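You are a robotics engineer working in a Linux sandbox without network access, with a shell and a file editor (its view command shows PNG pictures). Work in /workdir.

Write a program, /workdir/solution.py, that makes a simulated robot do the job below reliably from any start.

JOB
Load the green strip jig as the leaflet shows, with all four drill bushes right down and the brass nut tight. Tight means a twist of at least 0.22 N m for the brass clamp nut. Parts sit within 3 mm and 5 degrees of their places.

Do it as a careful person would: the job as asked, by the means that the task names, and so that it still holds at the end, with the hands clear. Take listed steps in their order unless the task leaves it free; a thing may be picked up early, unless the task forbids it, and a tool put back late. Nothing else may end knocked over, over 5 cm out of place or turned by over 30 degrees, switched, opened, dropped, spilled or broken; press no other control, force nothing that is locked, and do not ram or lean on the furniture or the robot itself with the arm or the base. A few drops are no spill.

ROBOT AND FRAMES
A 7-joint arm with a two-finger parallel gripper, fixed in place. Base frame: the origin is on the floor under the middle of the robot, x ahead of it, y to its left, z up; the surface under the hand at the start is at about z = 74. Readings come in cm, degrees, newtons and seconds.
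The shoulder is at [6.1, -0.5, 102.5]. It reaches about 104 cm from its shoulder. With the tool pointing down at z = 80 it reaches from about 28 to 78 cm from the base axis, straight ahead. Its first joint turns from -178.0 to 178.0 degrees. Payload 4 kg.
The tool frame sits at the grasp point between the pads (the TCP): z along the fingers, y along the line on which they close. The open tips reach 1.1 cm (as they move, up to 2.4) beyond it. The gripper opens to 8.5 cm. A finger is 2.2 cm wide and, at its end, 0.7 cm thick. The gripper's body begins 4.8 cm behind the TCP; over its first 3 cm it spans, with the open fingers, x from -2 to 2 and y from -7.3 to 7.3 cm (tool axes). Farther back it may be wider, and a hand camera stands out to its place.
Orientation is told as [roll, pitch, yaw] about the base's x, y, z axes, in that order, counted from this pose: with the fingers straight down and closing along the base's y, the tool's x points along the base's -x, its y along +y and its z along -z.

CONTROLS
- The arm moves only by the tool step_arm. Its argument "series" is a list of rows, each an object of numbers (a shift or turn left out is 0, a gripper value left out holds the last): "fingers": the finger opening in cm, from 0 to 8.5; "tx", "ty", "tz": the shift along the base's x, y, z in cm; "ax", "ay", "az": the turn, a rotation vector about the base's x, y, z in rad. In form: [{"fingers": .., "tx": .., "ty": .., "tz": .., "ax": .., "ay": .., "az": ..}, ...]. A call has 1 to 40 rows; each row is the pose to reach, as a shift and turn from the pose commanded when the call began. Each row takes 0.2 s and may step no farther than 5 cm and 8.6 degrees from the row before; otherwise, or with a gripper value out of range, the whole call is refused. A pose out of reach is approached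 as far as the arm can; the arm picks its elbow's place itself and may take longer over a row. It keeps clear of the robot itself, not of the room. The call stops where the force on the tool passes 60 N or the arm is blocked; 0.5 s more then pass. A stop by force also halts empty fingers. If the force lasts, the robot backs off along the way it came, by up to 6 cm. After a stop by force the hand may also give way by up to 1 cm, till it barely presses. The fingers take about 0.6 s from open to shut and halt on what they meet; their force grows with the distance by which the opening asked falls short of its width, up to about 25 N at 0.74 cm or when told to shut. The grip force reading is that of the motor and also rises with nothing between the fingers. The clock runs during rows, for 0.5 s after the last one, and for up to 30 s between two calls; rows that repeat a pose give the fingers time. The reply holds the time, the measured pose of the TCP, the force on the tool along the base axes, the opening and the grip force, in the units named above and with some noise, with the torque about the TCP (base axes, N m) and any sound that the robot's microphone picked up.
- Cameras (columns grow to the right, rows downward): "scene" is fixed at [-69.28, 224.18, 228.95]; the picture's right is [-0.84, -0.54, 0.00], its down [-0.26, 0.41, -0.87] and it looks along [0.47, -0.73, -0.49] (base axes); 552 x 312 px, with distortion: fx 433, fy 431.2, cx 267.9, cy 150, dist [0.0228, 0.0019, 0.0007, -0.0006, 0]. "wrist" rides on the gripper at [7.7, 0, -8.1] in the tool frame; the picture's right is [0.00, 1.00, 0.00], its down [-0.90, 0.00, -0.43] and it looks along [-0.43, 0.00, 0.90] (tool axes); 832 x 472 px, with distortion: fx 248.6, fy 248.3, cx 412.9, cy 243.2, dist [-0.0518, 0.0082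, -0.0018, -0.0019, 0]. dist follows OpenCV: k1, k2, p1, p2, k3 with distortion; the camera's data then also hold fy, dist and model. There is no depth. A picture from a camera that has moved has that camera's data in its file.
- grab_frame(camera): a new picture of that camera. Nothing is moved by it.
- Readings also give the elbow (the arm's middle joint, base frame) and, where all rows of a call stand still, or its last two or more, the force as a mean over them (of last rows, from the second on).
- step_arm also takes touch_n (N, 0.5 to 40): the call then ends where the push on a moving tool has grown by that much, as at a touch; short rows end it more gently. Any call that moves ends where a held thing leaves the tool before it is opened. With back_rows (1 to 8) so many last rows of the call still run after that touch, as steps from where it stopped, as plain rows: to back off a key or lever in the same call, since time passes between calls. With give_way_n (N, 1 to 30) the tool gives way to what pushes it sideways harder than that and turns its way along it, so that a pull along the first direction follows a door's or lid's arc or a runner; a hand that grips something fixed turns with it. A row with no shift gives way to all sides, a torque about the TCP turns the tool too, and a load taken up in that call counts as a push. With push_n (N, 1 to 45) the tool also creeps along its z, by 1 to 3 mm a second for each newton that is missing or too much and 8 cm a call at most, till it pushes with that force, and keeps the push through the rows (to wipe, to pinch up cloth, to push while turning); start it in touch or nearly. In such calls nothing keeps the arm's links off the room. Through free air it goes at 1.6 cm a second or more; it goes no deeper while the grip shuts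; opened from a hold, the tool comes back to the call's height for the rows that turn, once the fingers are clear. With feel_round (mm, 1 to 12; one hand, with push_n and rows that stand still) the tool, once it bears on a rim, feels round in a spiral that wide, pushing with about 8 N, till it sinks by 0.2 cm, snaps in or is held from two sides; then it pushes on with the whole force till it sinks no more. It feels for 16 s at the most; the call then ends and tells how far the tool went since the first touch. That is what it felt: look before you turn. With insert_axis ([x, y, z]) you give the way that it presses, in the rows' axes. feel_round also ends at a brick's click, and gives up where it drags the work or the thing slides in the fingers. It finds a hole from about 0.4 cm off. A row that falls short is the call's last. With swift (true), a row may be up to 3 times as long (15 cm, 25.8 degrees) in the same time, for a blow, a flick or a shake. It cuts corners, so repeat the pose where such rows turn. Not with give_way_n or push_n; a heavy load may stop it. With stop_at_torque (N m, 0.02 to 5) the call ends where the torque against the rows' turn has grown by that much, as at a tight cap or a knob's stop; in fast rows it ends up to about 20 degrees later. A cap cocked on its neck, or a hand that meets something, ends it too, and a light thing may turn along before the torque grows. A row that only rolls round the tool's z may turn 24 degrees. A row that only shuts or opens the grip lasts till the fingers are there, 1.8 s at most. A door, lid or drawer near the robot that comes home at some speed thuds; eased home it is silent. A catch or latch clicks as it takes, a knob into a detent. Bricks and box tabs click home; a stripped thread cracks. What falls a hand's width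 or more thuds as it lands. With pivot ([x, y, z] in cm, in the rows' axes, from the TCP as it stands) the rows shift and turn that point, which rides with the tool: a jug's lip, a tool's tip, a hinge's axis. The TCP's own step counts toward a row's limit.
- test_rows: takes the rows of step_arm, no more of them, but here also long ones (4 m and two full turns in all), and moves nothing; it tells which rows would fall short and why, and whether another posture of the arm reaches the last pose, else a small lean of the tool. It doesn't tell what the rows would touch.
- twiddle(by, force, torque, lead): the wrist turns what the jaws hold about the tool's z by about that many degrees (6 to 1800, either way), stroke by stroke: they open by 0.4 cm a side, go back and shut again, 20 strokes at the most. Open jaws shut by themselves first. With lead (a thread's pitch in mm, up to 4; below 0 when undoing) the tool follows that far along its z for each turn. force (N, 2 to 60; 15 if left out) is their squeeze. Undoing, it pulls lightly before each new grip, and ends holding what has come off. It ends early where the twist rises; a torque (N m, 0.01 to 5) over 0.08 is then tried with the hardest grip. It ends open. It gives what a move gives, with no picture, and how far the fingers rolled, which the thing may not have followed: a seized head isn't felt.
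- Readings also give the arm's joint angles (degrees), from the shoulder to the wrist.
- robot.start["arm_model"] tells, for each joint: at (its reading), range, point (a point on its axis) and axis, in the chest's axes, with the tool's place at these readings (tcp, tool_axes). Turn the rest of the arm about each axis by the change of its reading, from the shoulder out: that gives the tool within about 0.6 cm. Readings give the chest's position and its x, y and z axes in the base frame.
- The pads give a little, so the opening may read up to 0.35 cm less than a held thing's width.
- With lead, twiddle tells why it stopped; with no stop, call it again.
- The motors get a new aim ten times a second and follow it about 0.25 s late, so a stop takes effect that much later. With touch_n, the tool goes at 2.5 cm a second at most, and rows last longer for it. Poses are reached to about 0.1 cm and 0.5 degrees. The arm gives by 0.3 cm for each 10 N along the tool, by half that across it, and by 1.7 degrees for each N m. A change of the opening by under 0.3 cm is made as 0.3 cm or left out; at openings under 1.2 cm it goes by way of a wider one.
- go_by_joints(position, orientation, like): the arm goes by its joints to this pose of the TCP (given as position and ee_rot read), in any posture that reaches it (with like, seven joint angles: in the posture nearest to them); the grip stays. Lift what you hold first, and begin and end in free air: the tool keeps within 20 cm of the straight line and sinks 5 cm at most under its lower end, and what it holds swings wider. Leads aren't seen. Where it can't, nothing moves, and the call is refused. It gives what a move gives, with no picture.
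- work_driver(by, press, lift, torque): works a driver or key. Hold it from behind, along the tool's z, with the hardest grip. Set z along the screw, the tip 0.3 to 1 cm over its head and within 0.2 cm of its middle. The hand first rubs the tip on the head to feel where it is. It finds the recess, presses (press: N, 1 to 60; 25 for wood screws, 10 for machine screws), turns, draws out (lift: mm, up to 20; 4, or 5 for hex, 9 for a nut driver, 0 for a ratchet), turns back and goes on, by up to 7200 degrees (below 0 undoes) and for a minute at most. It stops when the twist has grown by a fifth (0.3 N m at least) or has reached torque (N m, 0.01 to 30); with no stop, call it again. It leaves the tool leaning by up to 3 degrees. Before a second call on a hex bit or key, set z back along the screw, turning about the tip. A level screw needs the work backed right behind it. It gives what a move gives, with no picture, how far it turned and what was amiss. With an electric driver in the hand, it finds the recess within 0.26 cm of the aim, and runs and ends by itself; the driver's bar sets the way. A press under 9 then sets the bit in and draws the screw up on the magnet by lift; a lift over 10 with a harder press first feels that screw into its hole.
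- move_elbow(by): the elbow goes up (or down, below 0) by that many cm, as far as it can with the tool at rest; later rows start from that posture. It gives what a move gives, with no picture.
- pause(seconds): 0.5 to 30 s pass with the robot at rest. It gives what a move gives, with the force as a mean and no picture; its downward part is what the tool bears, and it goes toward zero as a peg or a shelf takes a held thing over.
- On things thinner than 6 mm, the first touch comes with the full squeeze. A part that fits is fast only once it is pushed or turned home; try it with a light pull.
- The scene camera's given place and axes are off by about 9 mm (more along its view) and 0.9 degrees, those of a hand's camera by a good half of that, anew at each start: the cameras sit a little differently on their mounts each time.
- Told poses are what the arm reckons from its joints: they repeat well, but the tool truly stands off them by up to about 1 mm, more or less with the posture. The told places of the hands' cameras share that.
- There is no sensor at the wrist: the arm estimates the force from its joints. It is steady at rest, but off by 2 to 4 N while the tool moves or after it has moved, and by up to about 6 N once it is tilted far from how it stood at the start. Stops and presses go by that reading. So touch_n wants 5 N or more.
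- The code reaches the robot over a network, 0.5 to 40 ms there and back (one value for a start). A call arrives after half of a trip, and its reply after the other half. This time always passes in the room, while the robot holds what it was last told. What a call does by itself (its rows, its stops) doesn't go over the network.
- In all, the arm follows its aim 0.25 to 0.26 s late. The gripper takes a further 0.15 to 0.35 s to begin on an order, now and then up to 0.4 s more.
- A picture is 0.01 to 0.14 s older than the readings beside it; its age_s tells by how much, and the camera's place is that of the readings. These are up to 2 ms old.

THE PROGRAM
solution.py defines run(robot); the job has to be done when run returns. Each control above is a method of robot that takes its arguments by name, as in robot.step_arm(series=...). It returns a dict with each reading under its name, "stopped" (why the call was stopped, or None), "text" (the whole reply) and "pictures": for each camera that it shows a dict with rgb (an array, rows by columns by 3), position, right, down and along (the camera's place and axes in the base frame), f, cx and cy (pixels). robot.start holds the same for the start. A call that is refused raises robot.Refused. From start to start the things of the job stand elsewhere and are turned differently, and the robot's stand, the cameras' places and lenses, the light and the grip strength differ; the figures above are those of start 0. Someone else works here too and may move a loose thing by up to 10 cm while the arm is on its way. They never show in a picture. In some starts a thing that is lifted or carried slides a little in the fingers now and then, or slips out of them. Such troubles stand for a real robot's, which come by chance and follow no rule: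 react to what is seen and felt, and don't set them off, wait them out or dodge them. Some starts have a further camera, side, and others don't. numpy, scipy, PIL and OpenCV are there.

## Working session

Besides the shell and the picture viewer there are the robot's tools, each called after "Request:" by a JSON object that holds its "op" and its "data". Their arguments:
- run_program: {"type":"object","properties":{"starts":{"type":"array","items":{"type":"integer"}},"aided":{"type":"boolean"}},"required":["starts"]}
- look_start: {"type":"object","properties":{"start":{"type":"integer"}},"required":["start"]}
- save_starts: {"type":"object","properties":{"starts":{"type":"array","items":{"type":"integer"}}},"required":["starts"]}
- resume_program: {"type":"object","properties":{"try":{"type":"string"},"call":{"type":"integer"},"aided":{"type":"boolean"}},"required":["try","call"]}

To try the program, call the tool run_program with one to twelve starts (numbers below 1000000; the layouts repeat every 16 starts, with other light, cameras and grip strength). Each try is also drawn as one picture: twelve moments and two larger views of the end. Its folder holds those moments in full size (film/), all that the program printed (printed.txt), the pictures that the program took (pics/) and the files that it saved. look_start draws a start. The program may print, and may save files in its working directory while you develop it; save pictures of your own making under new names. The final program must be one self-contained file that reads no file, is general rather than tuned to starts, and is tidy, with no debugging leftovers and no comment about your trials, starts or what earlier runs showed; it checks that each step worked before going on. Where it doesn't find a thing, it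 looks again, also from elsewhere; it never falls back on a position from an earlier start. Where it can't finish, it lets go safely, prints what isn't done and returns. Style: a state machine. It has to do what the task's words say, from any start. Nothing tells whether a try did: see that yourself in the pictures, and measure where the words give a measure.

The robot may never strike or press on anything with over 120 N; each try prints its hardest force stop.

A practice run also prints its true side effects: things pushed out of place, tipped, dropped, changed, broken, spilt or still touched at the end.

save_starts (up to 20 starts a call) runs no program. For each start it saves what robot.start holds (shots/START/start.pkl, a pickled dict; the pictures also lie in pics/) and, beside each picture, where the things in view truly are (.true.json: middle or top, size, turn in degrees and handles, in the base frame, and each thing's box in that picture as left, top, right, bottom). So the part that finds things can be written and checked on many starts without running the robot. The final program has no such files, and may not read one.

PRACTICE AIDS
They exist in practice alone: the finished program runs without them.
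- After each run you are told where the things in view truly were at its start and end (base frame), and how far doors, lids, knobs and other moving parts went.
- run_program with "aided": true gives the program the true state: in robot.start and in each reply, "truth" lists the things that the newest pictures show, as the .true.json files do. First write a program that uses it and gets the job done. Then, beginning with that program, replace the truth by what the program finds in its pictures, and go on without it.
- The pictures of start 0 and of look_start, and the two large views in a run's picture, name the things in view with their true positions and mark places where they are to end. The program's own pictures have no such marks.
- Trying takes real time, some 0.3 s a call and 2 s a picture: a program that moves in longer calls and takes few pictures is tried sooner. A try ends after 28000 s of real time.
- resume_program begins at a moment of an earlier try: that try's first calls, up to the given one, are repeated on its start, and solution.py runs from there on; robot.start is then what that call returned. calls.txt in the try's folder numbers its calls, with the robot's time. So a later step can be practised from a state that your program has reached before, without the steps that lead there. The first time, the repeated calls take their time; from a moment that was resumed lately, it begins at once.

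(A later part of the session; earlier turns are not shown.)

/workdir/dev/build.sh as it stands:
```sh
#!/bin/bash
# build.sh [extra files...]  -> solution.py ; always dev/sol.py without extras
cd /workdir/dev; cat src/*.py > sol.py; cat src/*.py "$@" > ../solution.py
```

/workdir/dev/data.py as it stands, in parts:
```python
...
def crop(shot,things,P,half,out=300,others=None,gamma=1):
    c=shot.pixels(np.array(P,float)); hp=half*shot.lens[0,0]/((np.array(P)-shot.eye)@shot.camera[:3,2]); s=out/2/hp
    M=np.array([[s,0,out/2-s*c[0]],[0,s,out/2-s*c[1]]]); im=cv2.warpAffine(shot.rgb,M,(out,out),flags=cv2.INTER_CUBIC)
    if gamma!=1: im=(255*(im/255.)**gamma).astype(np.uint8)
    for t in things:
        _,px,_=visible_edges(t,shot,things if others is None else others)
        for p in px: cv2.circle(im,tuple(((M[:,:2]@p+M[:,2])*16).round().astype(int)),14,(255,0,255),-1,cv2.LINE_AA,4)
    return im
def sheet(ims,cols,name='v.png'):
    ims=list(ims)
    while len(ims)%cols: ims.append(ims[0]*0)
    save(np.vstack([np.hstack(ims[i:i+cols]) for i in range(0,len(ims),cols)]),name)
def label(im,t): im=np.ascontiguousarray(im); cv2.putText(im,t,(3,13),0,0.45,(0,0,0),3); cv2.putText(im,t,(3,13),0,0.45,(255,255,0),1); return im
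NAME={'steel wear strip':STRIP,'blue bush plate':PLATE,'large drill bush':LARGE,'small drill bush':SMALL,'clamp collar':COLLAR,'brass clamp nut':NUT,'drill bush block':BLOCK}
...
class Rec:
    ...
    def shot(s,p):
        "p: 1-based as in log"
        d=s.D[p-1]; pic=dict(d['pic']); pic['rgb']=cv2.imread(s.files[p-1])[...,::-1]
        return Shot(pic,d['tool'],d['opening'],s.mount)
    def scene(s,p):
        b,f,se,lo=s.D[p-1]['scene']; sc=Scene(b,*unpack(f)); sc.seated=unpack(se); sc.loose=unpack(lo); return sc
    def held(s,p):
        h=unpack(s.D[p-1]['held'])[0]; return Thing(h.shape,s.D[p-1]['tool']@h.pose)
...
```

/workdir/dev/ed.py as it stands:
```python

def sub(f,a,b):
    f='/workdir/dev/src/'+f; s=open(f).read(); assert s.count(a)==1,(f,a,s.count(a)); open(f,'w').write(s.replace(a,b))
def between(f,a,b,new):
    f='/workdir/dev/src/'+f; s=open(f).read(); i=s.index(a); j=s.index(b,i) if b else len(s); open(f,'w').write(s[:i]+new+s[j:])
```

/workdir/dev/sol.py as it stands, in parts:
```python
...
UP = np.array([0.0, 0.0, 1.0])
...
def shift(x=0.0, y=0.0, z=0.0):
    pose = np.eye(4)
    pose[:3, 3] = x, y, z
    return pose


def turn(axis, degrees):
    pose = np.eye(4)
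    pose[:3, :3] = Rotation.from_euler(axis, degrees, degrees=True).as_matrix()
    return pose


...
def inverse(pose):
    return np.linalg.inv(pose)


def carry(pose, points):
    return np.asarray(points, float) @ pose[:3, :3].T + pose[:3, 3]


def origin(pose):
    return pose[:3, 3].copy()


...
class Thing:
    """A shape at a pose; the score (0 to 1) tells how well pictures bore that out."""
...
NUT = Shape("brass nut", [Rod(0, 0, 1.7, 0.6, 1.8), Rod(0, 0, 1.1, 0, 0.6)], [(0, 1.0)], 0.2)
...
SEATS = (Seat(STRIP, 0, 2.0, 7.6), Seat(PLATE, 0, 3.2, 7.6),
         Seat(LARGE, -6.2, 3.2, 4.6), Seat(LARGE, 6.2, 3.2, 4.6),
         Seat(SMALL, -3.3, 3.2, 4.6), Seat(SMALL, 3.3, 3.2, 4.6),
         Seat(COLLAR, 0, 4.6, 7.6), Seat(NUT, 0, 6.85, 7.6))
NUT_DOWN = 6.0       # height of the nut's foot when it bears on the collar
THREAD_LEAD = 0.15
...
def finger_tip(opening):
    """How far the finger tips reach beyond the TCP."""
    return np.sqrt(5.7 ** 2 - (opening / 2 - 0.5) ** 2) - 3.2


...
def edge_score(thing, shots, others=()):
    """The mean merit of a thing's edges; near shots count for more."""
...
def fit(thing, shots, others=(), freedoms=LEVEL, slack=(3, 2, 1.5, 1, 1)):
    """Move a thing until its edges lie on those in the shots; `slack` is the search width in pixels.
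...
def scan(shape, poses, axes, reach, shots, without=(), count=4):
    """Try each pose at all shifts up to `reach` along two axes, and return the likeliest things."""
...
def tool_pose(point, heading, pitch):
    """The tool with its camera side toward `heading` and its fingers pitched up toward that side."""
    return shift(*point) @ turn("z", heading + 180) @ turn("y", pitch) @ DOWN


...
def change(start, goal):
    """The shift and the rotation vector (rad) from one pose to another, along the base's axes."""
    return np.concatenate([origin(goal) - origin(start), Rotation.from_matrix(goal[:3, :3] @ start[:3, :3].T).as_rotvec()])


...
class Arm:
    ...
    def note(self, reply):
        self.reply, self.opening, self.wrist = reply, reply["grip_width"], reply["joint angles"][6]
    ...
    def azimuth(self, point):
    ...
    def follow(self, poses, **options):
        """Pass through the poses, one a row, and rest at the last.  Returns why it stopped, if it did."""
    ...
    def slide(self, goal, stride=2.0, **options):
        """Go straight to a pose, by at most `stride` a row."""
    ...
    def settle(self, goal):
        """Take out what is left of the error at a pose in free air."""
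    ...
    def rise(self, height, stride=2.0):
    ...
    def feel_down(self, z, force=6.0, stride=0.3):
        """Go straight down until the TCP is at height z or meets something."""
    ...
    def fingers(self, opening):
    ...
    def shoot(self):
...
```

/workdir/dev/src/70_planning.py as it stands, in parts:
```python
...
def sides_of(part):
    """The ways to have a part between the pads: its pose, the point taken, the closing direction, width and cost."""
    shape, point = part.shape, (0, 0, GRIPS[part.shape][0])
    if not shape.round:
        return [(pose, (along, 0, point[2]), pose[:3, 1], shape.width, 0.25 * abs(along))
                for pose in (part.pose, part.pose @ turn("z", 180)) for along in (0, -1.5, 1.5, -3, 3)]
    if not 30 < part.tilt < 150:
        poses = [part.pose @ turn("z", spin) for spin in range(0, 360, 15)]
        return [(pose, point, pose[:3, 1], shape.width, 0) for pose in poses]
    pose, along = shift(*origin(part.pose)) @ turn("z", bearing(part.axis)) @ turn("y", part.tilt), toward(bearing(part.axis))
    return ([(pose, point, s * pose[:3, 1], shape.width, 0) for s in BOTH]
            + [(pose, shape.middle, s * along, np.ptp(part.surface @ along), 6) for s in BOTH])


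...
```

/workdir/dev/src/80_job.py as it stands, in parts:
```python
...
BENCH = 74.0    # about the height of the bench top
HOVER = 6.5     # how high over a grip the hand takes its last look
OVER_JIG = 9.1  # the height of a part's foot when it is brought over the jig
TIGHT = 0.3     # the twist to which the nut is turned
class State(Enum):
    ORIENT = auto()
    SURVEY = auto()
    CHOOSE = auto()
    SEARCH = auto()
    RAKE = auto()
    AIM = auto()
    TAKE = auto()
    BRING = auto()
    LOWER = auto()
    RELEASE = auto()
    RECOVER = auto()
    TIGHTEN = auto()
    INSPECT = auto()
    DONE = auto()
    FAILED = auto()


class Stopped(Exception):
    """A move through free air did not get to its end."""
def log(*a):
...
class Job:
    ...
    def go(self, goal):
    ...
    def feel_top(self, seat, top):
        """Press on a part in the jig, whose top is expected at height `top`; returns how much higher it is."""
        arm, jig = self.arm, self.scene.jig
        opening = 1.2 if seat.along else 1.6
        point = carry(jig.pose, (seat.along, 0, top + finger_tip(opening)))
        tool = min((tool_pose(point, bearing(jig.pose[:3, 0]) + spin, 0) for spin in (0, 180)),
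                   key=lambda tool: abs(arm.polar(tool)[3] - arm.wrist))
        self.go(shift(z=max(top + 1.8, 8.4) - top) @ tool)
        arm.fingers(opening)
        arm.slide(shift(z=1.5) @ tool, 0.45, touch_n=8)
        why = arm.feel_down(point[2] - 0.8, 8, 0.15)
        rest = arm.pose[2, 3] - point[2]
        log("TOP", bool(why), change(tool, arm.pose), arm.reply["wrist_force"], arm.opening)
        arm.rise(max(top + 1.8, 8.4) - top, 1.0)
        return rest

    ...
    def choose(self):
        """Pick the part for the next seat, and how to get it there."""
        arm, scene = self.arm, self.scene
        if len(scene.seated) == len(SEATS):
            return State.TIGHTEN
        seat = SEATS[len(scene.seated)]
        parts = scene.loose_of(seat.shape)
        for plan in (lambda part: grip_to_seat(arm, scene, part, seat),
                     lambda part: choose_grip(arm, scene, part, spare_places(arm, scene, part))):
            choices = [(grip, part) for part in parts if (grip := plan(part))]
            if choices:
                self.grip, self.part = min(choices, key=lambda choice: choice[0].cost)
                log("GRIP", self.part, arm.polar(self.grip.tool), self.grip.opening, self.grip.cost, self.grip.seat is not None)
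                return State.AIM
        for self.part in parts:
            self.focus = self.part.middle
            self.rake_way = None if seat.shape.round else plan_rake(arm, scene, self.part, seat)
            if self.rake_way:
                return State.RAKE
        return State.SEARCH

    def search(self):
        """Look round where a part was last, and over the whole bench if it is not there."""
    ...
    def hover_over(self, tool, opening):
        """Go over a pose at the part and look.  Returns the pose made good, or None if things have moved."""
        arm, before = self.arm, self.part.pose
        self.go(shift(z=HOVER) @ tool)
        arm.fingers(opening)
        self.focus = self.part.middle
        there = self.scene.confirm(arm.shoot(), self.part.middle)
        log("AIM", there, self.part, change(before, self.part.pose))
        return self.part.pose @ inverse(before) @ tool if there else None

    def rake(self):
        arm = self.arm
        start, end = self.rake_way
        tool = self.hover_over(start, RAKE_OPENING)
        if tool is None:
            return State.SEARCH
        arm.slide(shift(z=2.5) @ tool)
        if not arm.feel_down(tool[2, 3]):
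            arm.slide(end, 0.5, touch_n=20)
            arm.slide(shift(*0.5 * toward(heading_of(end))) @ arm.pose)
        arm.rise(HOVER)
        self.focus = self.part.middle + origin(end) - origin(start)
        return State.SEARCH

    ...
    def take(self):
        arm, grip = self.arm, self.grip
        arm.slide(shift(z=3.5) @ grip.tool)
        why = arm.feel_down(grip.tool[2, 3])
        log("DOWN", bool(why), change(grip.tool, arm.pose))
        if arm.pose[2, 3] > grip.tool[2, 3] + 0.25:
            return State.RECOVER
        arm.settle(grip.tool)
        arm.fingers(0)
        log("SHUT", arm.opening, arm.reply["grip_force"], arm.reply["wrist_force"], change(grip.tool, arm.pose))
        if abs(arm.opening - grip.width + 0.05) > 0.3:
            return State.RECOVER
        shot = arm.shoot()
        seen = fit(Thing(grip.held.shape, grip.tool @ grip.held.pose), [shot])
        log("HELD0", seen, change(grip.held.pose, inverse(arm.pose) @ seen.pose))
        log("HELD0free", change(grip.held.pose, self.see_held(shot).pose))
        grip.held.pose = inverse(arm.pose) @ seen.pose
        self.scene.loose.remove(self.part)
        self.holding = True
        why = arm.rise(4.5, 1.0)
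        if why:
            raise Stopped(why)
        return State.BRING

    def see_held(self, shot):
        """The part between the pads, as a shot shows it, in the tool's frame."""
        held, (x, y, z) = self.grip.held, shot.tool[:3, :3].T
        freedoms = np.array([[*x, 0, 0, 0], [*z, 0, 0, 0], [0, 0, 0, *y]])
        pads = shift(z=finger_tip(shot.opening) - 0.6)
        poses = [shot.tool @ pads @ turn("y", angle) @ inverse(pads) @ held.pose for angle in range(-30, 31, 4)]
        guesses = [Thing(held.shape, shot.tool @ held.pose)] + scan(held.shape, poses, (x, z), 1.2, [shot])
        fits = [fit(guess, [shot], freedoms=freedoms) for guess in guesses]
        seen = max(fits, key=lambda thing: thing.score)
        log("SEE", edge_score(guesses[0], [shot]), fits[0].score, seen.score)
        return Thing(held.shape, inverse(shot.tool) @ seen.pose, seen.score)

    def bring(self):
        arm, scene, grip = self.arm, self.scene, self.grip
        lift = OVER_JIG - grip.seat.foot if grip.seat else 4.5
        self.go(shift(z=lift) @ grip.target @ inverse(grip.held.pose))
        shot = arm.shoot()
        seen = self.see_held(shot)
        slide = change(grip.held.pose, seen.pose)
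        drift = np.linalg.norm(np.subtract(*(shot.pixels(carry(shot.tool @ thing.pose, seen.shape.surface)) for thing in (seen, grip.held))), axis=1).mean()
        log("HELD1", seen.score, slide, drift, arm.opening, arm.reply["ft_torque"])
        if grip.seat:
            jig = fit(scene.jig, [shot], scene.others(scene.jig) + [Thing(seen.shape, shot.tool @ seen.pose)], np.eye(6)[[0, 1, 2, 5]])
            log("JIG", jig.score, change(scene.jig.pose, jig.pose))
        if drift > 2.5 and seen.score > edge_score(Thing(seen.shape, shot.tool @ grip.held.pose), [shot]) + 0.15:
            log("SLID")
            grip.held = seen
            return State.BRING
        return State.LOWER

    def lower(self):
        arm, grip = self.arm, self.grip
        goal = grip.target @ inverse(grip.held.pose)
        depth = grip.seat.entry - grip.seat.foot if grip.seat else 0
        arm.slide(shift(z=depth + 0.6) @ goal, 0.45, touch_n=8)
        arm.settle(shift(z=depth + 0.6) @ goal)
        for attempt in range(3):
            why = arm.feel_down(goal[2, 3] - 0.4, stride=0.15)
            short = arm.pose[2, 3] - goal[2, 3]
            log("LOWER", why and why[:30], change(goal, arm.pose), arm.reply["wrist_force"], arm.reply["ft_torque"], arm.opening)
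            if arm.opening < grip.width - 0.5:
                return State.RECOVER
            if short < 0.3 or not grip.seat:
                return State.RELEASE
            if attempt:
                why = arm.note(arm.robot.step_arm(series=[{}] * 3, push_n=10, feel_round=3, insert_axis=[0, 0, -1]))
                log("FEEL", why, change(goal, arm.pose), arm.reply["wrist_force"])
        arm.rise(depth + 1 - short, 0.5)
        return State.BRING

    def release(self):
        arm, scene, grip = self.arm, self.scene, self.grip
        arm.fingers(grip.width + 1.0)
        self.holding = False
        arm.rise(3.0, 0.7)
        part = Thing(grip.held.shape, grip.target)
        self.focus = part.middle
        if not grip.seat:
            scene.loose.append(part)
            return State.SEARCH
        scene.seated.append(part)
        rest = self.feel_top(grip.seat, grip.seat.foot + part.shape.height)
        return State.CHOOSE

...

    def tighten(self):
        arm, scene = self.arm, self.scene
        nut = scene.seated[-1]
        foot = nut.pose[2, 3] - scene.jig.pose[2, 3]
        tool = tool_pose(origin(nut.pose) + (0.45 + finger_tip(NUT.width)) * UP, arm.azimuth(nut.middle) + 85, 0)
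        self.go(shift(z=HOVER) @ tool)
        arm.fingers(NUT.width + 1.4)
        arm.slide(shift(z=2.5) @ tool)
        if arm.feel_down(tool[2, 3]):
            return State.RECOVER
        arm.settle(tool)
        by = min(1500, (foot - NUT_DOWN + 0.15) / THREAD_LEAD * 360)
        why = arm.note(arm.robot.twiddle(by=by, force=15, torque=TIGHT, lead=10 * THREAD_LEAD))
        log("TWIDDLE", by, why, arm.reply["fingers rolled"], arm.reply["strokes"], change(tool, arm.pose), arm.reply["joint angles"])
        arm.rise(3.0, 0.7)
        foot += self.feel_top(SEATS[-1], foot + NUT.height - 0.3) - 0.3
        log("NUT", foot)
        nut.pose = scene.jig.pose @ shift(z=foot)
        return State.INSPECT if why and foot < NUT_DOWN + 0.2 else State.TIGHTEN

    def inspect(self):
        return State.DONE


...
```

```bash
cd /workdir/dev; cat > t12.py <<'E'
from data import *
ims=[]
for a in sys.argv[2:]:
    run,ps=a.split(':'); R=Rec(run)
    for p in map(int,ps.split(',')):
        s=R.shot(p); h=R.held(p)
        ims.append(label(crop(s,[h],carry(s.tool,(0,0,2)),float(sys.argv[1]),400,gamma=0.6),f'{run[4:]} p{p}'))
sheet(ims,min(4,len(ims)))
E
python3 t12.py 3.2 012_start1:33,34,35 012_start6:20,39,45,51,24; cd ../runs; for r in 012*; do echo $r; grep -E 'HELD1' $r/log.txt | awk '{print $(NF-4)}' | tr '\n' ' '; echo; grep -E ' (LOWER|FEEL|TOP) ' $r/log.txt | grep -v STATE | sed -E 's/^c[0-9]+ p[0-9]+ (.)[^[]*\[[^,]*, [^,]*, ([^]]*)\].*/\1\2/' | tr '\n' ' '; echo; grep -E 'TWIDDLE|NUT' $r/log.txt | sed -E 's/^c[0-9]+ p[0-9]+ //; s/\[.*//; s/the twist at.*for/TORQUE/' | tr '\n' ' '; echo; done; grep -E '^(15[5-9]|16[0-2]) ' 012_start1/moves.txt | sed -e 's/elbow.*//' | cut -c1-330
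```

```text
012_start1
0.69 0.53 0.48 0.88 1.70 13.62 0.82 0.61 1.12 
L0.01 T-0.11 L0.02 T-0.11 L0.04 T-0.06 L0.08 T-0.07 L0.03 T-0.05 L-0.16 T0.36 L-0.04 T-0.12 L0.03 T-0.04 T-0.16 T-0.12 T0.22 
TWIDDLE 1500 None 990.00 6  NUT 6.39 TWIDDLE 1307.88 None 990.00 6  NUT 5.97 TWIDDLE 299.88 TORQUE 187.00 3  NUT 5.89 
012_start2
0.42 1.51 0.98 3.52 0.05 1.96 1.04 0.82 1.05 
L0.41 L0.41 F0.3 L0.3 T-0.12 L4.09 L2.28 F0.02 L0.02 T-0.11 L0.04 T-0.07 L0.94 L0.94 F-0.45 L-0.45 T-0.08 L0.07 T-0.06 L0.06 T-0.07 L0.0 T-0.11 L0.07 T-0.07 T-0.17 T-0.1 T0.2 
TWIDDLE 1500 None 990.00 6  NUT 6.38 TWIDDLE 1276.65 None 990.00 6  NUT 5.98 TWIDDLE 316.65 TORQUE 187.00 3  NUT 5.88 
012_start3
1.47 1.63 0.54 0.68 1.06 1.37 0.33 0.78 
L0.0 T-0.11 L4.12 L2.24 F-0.14 L-0.13 T-0.12 L0.05 T-0.09 L0.04 T-0.1 L0.05 T-0.1 L0.03 T-0.1 L0.0 T-0.12 L0.04 T-0.08 T-0.19 T-0.09 T0.21 
TWIDDLE 1500 None 980.00 6  NUT 6.36 TWIDDLE 1227.08 None 980.00 6  NUT 5.97 TWIDDLE 291.08 TORQUE 182.00 3  NUT 5.88 
012_start4
0.26 1.11 0.76 0.81 12.45 1.26 0.28 1.22 
L0.03 T-0.12 L-0.03 T-0.13 L0.06 T-0.06 L0.03 T-0.07 L0.06 T-0.09 L0.05 T-0.08 L-0.03 T-0.15 L0.06 T-0.07 T-0.18 T-0.1 T0.22 
TWIDDLE 1500 None 1000.00 6  NUT 6.37 TWIDDLE 1246.85 None 1000.00 6  NUT 5.97 TWIDDLE 286.85 TORQUE 190.00 3  NUT 5.89 
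012_start5
0.35 1.90 0.92 1.21 1.10 1.38 10.24 1.04 0.53 1.22 
L0.01 T-0.15 L2.32 L0.08 T-0.13 L0.07 T-0.1 L0.03 T-0.1 L0.04 T-0.08 L-0.01 L-0.11 L0.04 T-0.1 L-0.01 T-0.13 L0.05 T-0.07 T-0.2 T-0.09 T0.21 
TWIDDLE 1500 None 970.00 6  NUT 6.35 TWIDDLE 1210.08 None 980.00 6  NUT 5.96 TWIDDLE 274.08 TORQUE 222.00 3  NUT 5.87 
012_start6
6.93 1.02 0.25 3.38 0.25 0.56 0.55 1.58 1.08 0.58 0.27 
L4.77 L1.56 F0.12 L0.12 T-0.09 L0.53 L0.53 F0.32 L0.32 F0.22 L-0.01 T-0.1 L0.05 T-0.05 L0.05 T-0.04 L0.24 T-0.05 L1.19 L1.19 F0.05 L0.04 T-0.05 L0.01 T-0.1 L0.02 T-0.02 T-0.15 T-0.12 T0.23 
TWIDDLE 1500 None 990.00 6  NUT 6.40 TWIDDLE 1308.50 None 990.00 6  NUT 5.98 TWIDDLE 300.50 TORQUE 187.00 3  NUT 5.91 
155 step_arm 12 {'touch_n': 8} time: 324.6; position: [65.95, 12.13, 84.26]; ee_rot: [0.0, 44.0, -90.4]; wrist_force: [0.1, 2.2, 1.3]; ft_torque: [-0.25, 0.28, -0.14]; grip_width: 2.0; grip_force: 41.4; joint angles: [-25.2, 62.8, -35.7, 68.7, -14.6, 59.2, 103.3]; 
156 step_arm 4 {} time: 326.0; position: [65.96, 12.14, 84.28]; ee_rot: [-0.7, 43.5, -90.9]; wrist_force: [0.6, 1.1, 0.7]; ft_torque: [-0.04, 0.24, -0.16]; grip_width: 2.0; grip_force: 40.5; joint angles: [-24.7, 62.6, -35.3, 68.2, -14.4, 59.8, 102.6]; 
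157 step_arm 19 {'touch_n': 6.0} time: 330.3; position: [65.94, 12.07, 82.13]; ee_rot: [-0.7, 43.6, -90.9]; wrist_force: [-0.6, -0.3, 4.5]; ft_torque: [-0.27, 0.23, -0.11]; grip_width: 2.0; grip_force: 40.7; joint angles: [-24.8, 64.6, -35.2, 68.6, -14.0, 58.0, 103.8]; 
158 step_arm 3 {} time: 331.8; position: [65.95, 12.18, 81.92]; ee_rot: [-0.7, 43.6, -90.4]; wrist_force: [-0.3, 0.9, 1.6]; mean force: [-0.18, 0.54, 2.69]; ft_torque: [-0.16, 0.07, -0.17]; grip_width: 2.96; grip_force: 0.0; joint angles: [-24.6, 65.0, -35.2, 68.1, -13.8, 58.4, 104.1]; 
159 step_arm 8 {} time: 334.0; position: [65.95, 12.1, 84.93]; ee_rot: [-0.7, 43.6, -90.4]; wrist_force: [-0.4, 0.9, -1.4]; ft_torque: [0.07, 0.1, -0.26]; grip_width: 2.96; grip_force: 0.2; joint angles: [-24.8, 62.3, -35.6, 67.6, -14.1, 60.8, 102.4]; 
160 step_arm 10 {} time: 336.6; position: [66.02, 13.32, 84.91]; ee_rot: [0.2, -0.2, -90.2]; wrist_force: [0.1, 0.8, 0.2]; ft_torque: [0.08, -0.02, -0.13]; grip_width: 2.96; grip_force: 0.1; joint angles: [7.6, 51.9, -10.9, 62.9, 9.6, 65.9, 71.5]; 
161 step_arm 3 {} time: 338.1; position: [66.01, 13.31, 84.91]; ee_rot: [0.2, -0.2, -90.2]; wrist_force: [0.2, 1.0, 0.0]; mean force: [0.24, 0.95, -0.03]; ft_torque: [0.04, 0.0, -0.14]; grip_width: 1.16; grip_force: 0.1; joint angles: [7.6, 51.9, -10.9, 62.9, 9.6, 65.9, 71.5]; 
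162 step_arm 6 {'touch_n': 8} time: 339.8; position: [66.04, 13.29, 83.82]; ee_rot: [0.2, -0.2, -90.2]; wrist_force: [-0.5, 0.1, -0.3]; ft_torque: [0.0, -0.06, -0.12]; grip_width: 1.16; grip_force: 0.1; joint angles: [7.6, 52.6, -10.8, 63.6, 9.7, 64.5, 71.4]; 
```

View /workdir/dev/v.png

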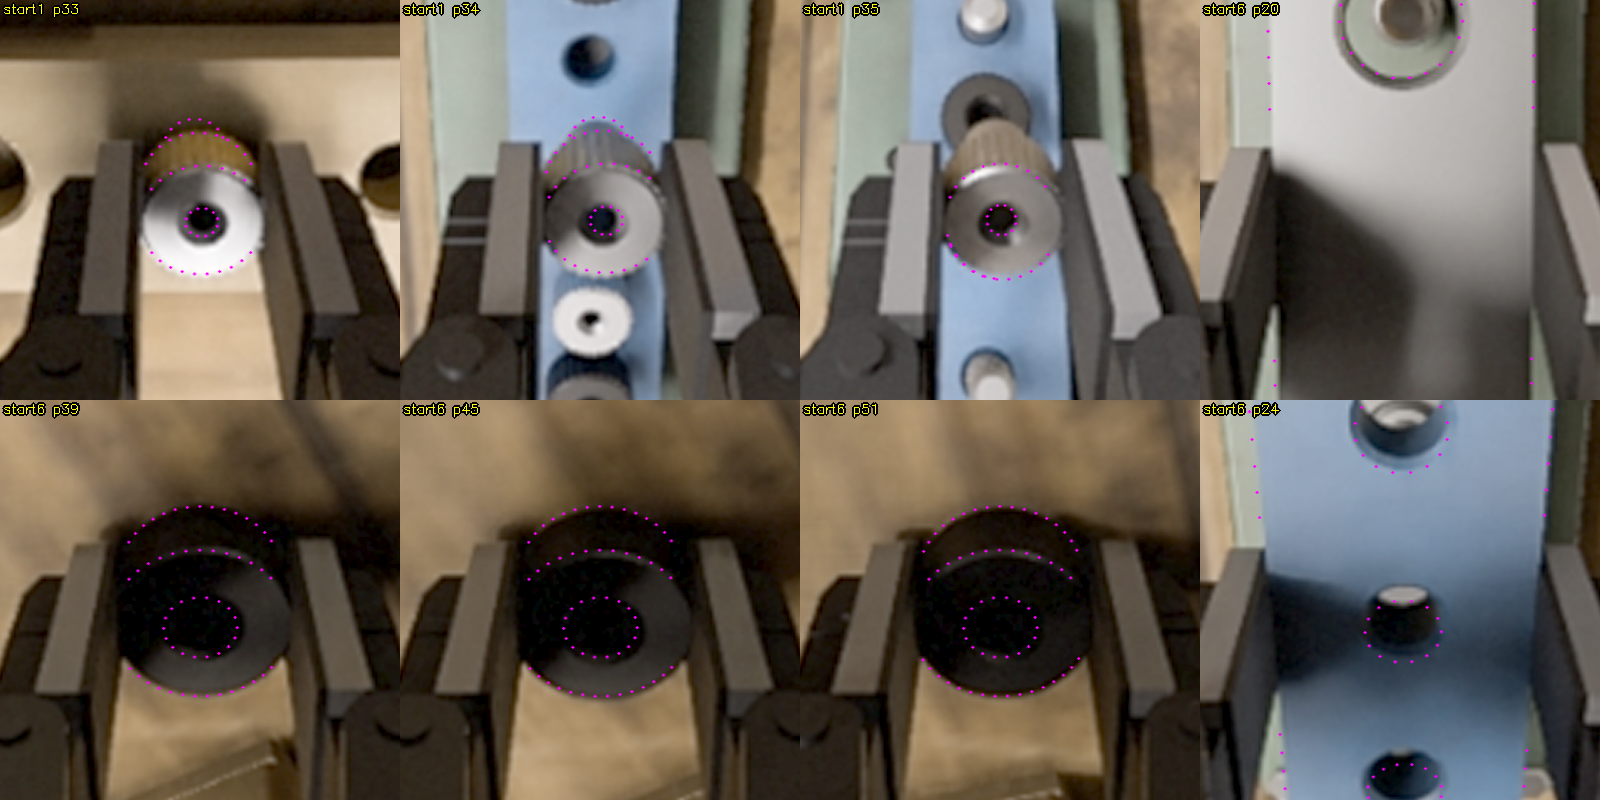

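```bash
cd /workdir/dev; cat > slides.py <<'E'
from data import *
# true in-hand drift relative to the post-grasp picture
for run in sorted(os.path.basename(p) for a in sys.argv[1:] for p in glob.glob('/workdir/runs/'+a+'*')):
    R=Rec(run); out=[]; ref=None
    for p,d in enumerate(R.D,1):
        if not d['held'] or not d['truth']: continue
        h=R.held(p); T=[t for t in d['truth'] if NAME.get(t['name']) is h.shape]
        if not T or abs(d['opening']-h.shape.width)>0.4 and not d['holding']: continue
        t=min(T,key=lambda t:np.linalg.norm(np.array(t['centre'])-h.middle))
        loc=carry(inverse(d['tool']),t['centre'])
        if not d['holding']: ref=(loc,h,d['tool']); continue
        if ref is None: continue
        exp=Thing(h.shape,d['tool']@inverse(ref[2])@ref[1].pose)
        dl=loc-ref[0]
        if np.linalg.norm(dl)>0.2 or abs(t['tilt']-exp.tilt)>1.5: out.append(f"p{p} {h.shape.name} d{np.round(dl,1).tolist()} tilt {t['tilt']} vs {exp.tilt:.0f}")
    print(run,'; '.join(out))
E
python3 slides.py 011 012; grep -h 'GRIP <steel' ../runs/012*/log.txt | cut -c1-150
```

```text
011_start0 p41 small bush d[-0.2, -0.0, -0.1] tilt 1 vs 3; p43 small bush d[-0.2, 0.1, -0.1] tilt 2 vs 4; p44 small bush d[-0.2, 0.0, -0.1] tilt 1 vs 3; p45 small bush d[-0.2, 0.1, -0.1] tilt 3 vs 4
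012_start1 
012_start2 p33 large bush d[0.1, -0.1, 0.3] tilt 0 vs 0; p34 large bush d[0.0, -0.0, 0.3] tilt 2 vs 2
012_start3 
012_start4 
012_start5 
012_start6 p19 steel strip d[-0.2, -0.0, 0.7] tilt 12 vs 0; p20 steel strip d[-0.2, -0.1, 0.9] tilt 1 vs 13; p24 blue plate d[0.1, -0.2, 0.2] tilt 1 vs 0; p25 blue plate d[0.1, -0.2, 0.2] tilt 1 vs 0; p34 small bush d[-0.1, -0.1, 0.2] tilt 0 vs 0
c35 p16 GRIP <steel strip [56.55, 15.68, 74.63] y91.6 t0.0 s0.66> [52.92, 17.23, 76.53, 74.36, 0.0] 5.80 0.27 True
c35 p16 GRIP <steel strip [41.79, 29.31, 74.62] y164.0 t0.0 s0.59> [46.27, 39.35, 76.52, -55.37, 0.0] 5.80 0.37 True
c35 p16 GRIP <steel strip [48.67, 39.73, 74.65] y116.0 t0.0 s0.67> [58.29, 42.96, 76.55, 73.07, 0.0] 5.80 0.25 True
c35 p16 GRIP <steel strip [45.9, 28.92, 74.66] y26.5 t0.0 s0.70> [49.29, 35.94, 76.56, -9.42, 0.0] 5.80 0.32 True
c35 p16 GRIP <steel strip [53.5, 17.53, 74.67] y159.5 t0.0 s0.69> [50.65, 20.27, 76.57, -40.79, 0.0] 5.80 0.31 True
c35 p16 GRIP <steel strip [67.14, 49.29, 74.62] y43.4 t0.0 s0.73> [75.43, 38.69, 76.65, 4.72, 8.0] 5.80 2.01 True
```

```bash
cd /workdir/dev; python3 - <<'E'
from ed import *
J='80_job.py'
sub('70_planning.py',"shape.width, 0.25 * abs(along))","shape.width, 0.4 * along ** 2)")
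sub(J,"HOVER = 6.5 ","HOVER = 4.2 ")
sub(J,'''        self.go(shift(z=HOVER) @ tool)
        arm.fingers(opening)
        self.focus''','''        arm.fingers(opening)
        self.go(shift(z=HOVER) @ tool)
        self.focus''')
sub(J,'''        arm.slide(shift(z=2.5) @ tool)
        if not arm.feel_down(tool[2, 3]):''','''        arm.slide(shift(z=HOVER - 0.5) @ tool)
        if not arm.feel_down(tool[2, 3]):''')
sub(J,"arm.slide(shift(z=3.5) @ grip.tool)","arm.slide(shift(z=HOVER - 0.5) @ grip.tool)")
sub(J,'''        log("HELD0free", change(grip.held.pose, self.see_held(shot).pose))
''','')
between(J,'    def see_held','    def bring(','''    def see_held(self, shot):
        """The part between the pads, as a shot shows it, in the tool's frame."""
        held, (x, y, z) = self.grip.held, shot.tool[:3, :3].T
        guesses = [Thing(held.shape, shift(z=drop) @ shot.tool @ held.pose) for drop in (0, -0.3, -0.6, -0.9, 0.3)]
        freedoms = np.eye(6)[[2]]
        if not held.shape.round:
            freedoms = np.array([[*x, 0, 0, 0], [*z, 0, 0, 0], [0, 0, 0, *y]])
            pads = shift(z=finger_tip(shot.opening) - 0.6)
            poses = [shot.tool @ pads @ turn("y", angle) @ inverse(pads) @ held.pose for angle in range(-30, 31, 3)]
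            guesses += scan(held.shape, poses, (x, z), 1.2, [shot])
        fits = [fit(guess, [shot], freedoms=freedoms) for guess in guesses]
        seen = max(fits, key=lambda thing: thing.score + 0.03 * (thing is fits[0]))
        log("SEE", edge_score(guesses[0], [shot]), fits[0].score, seen.score)
        return Thing(held.shape, inverse(shot.tool) @ seen.pose, seen.score)

''')
between(J,'        if drift > 2.5','    def release(self','''        grip.held = seen
        return State.BRING if drift > 4 else State.LOWER

    def lower(self):
        arm, grip = self.arm, self.grip
        goal = grip.target @ inverse(grip.held.pose)
        depth = grip.seat.entry - grip.seat.foot if grip.seat else 0
        arm.slide(shift(z=depth + 0.7) @ goal, 0.45, touch_n=8)
        arm.settle(shift(z=depth + 0.7) @ goal)
        for attempt in range(4):
            if attempt == 2:
                why = arm.note(arm.robot.step_arm(series=[{}] * 3, push_n=10, feel_round=3, insert_axis=[0, 0, -1]))
                log("FEEL", why and why[:50], change(goal, arm.pose), arm.reply["wrist_force"])
            why = arm.feel_down(goal[2, 3] - 0.5, stride=0.15)
            short = arm.pose[2, 3] - goal[2, 3]
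            log("LOWER", why and why[:50], change(goal, arm.pose), arm.reply["wrist_force"], arm.reply["ft_torque"], arm.opening)
            if arm.opening < grip.width - 0.5:
                return State.RECOVER
            if short < (0.35 if attempt < 2 else 0.6) or not grip.seat:
                return State.RELEASE
        arm.rise(depth + 1 - short, 0.5)
        return State.BRING

''')
sub(J,"        rest = arm.pose[2, 3] - point[2]","        rest = arm.pose[2, 3] + 0.1 - point[2]")
sub(J,"    TIGHTEN = auto()","    SCREW = auto()\n    TIGHTEN = auto()")
sub(J,"            return State.TIGHTEN\n        seat","            return State.SCREW\n        seat")
between(J,'    def tighten(self','    def inspect','''    def straddle_nut(self):
        arm, nut = self.arm, self.scene.seated[-1]
        tool = tool_pose(origin(nut.pose) + (0.45 + finger_tip(NUT.width)) * UP, arm.azimuth(nut.middle) + 85, 0)
        arm.fingers(NUT.width + 1.4)
        self.go(shift(z=2.2) @ tool)
        why = arm.feel_down(tool[2, 3]) or arm.settle(tool)
        if why:
            raise Stopped(why)

    def screw(self):
        """Run the nut down its thread until it bears on the collar."""
        arm, jig, nut = self.arm, self.scene.jig, self.scene.seated[-1]
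        self.straddle_nut()
        foot = nut.pose[2, 3] - jig.pose[2, 3]
        by = min(1500.0, float(foot - NUT_DOWN + 0.15) / THREAD_LEAD * 360)
        snug = arm.note(arm.robot.twiddle(by=by, force=15, torque=TIGHT, lead=10 * THREAD_LEAD))
        log("TWIDDLE", by, snug, arm.reply["fingers rolled"], arm.reply["strokes"], arm.reply["joint angles"])
        arm.rise(2.5, 0.7)
        foot += self.feel_top(SEATS[-1], foot + NUT.height)
        log("NUT", foot)
        nut.pose = jig.pose @ shift(z=foot)
        return State.TIGHTEN if foot < NUT_DOWN + 0.2 and (snug or by < 700) else State.SCREW

    def tighten(self):
        """Turn the nut on with the hardest grip, and measure the twist that it takes."""
        arm = self.arm
        self.straddle_nut()
        free = np.mean([arm.robot.pause(seconds=0.5)["ft_torque"][2] for _ in range(4)])
        arm.fingers(0)
        twists = []
        while len(twists) < 24 and sum(twist > 0.36 for twist in twists) < 2:
            arm.follow([arm.pose @ turn("z", 2.5)])
            twists.append(arm.reply["ft_torque"][2] - free)
        log("TWISTS", free, np.array(twists), arm.reply["grip_force"])
        arm.fingers(NUT.width + 1.4)
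        arm.rise(2.5, 0.7)
        arm.shoot()
        return State.INSPECT if sorted(twists)[-2] > 0.27 else State.SCREW

''')
sub(J,"arm.feel_down(point[2] - 0.8, 8, 0.15)","arm.feel_down(point[2] - 0.9, 8, 0.15)")
E
cat > brief.sh <<'E'
#!/bin/bash
cd /workdir/runs
for r in $(ls -d $1* | sort -V); do echo -n "$r: "; grep -E ' (LOWER|FEEL|TOP|STOPPED|RECOVER|SOUND|NUT) ' $r/log.txt | grep -v STATE | sed -E 's/^c[0-9]+ p([0-9]+) STOPPED (.*)/\nSTOP p\1 \2\n/; s/^c[0-9]+ p([0-9]+) RECOVER.*/REC(p\1)/; s/^c[0-9]+ p[0-9]+ NUT /N/; s/^c[0-9]+ p[0-9]+ ([LFT])[^[]*\[[^,]*, [^,]*, ([^]]*)\].*/\1\2/; s/stopped in //; s/; the commanded.*//' | tr '\n' ' ' | sed -E 's/L-?0\.0[0-9]? T-?0\.0[0-9]? /. /g; s/T-?[0-9.]+ N/N/g'; grep TWISTS $r/log.txt | sed -E 's/.*TWISTS //; s/ //g' | python3 -c "
import sys,re
for l in sys.stdin:
    t=eval(re.search(r'\[.*\]',l).group()); print('tw',len(t),sorted(t)[-2:],l.split(']')[1].strip(),end=' ')"; echo; done
E
chmod +x brief.sh; ./build.sh debug.py
```

```text
(no output)
```

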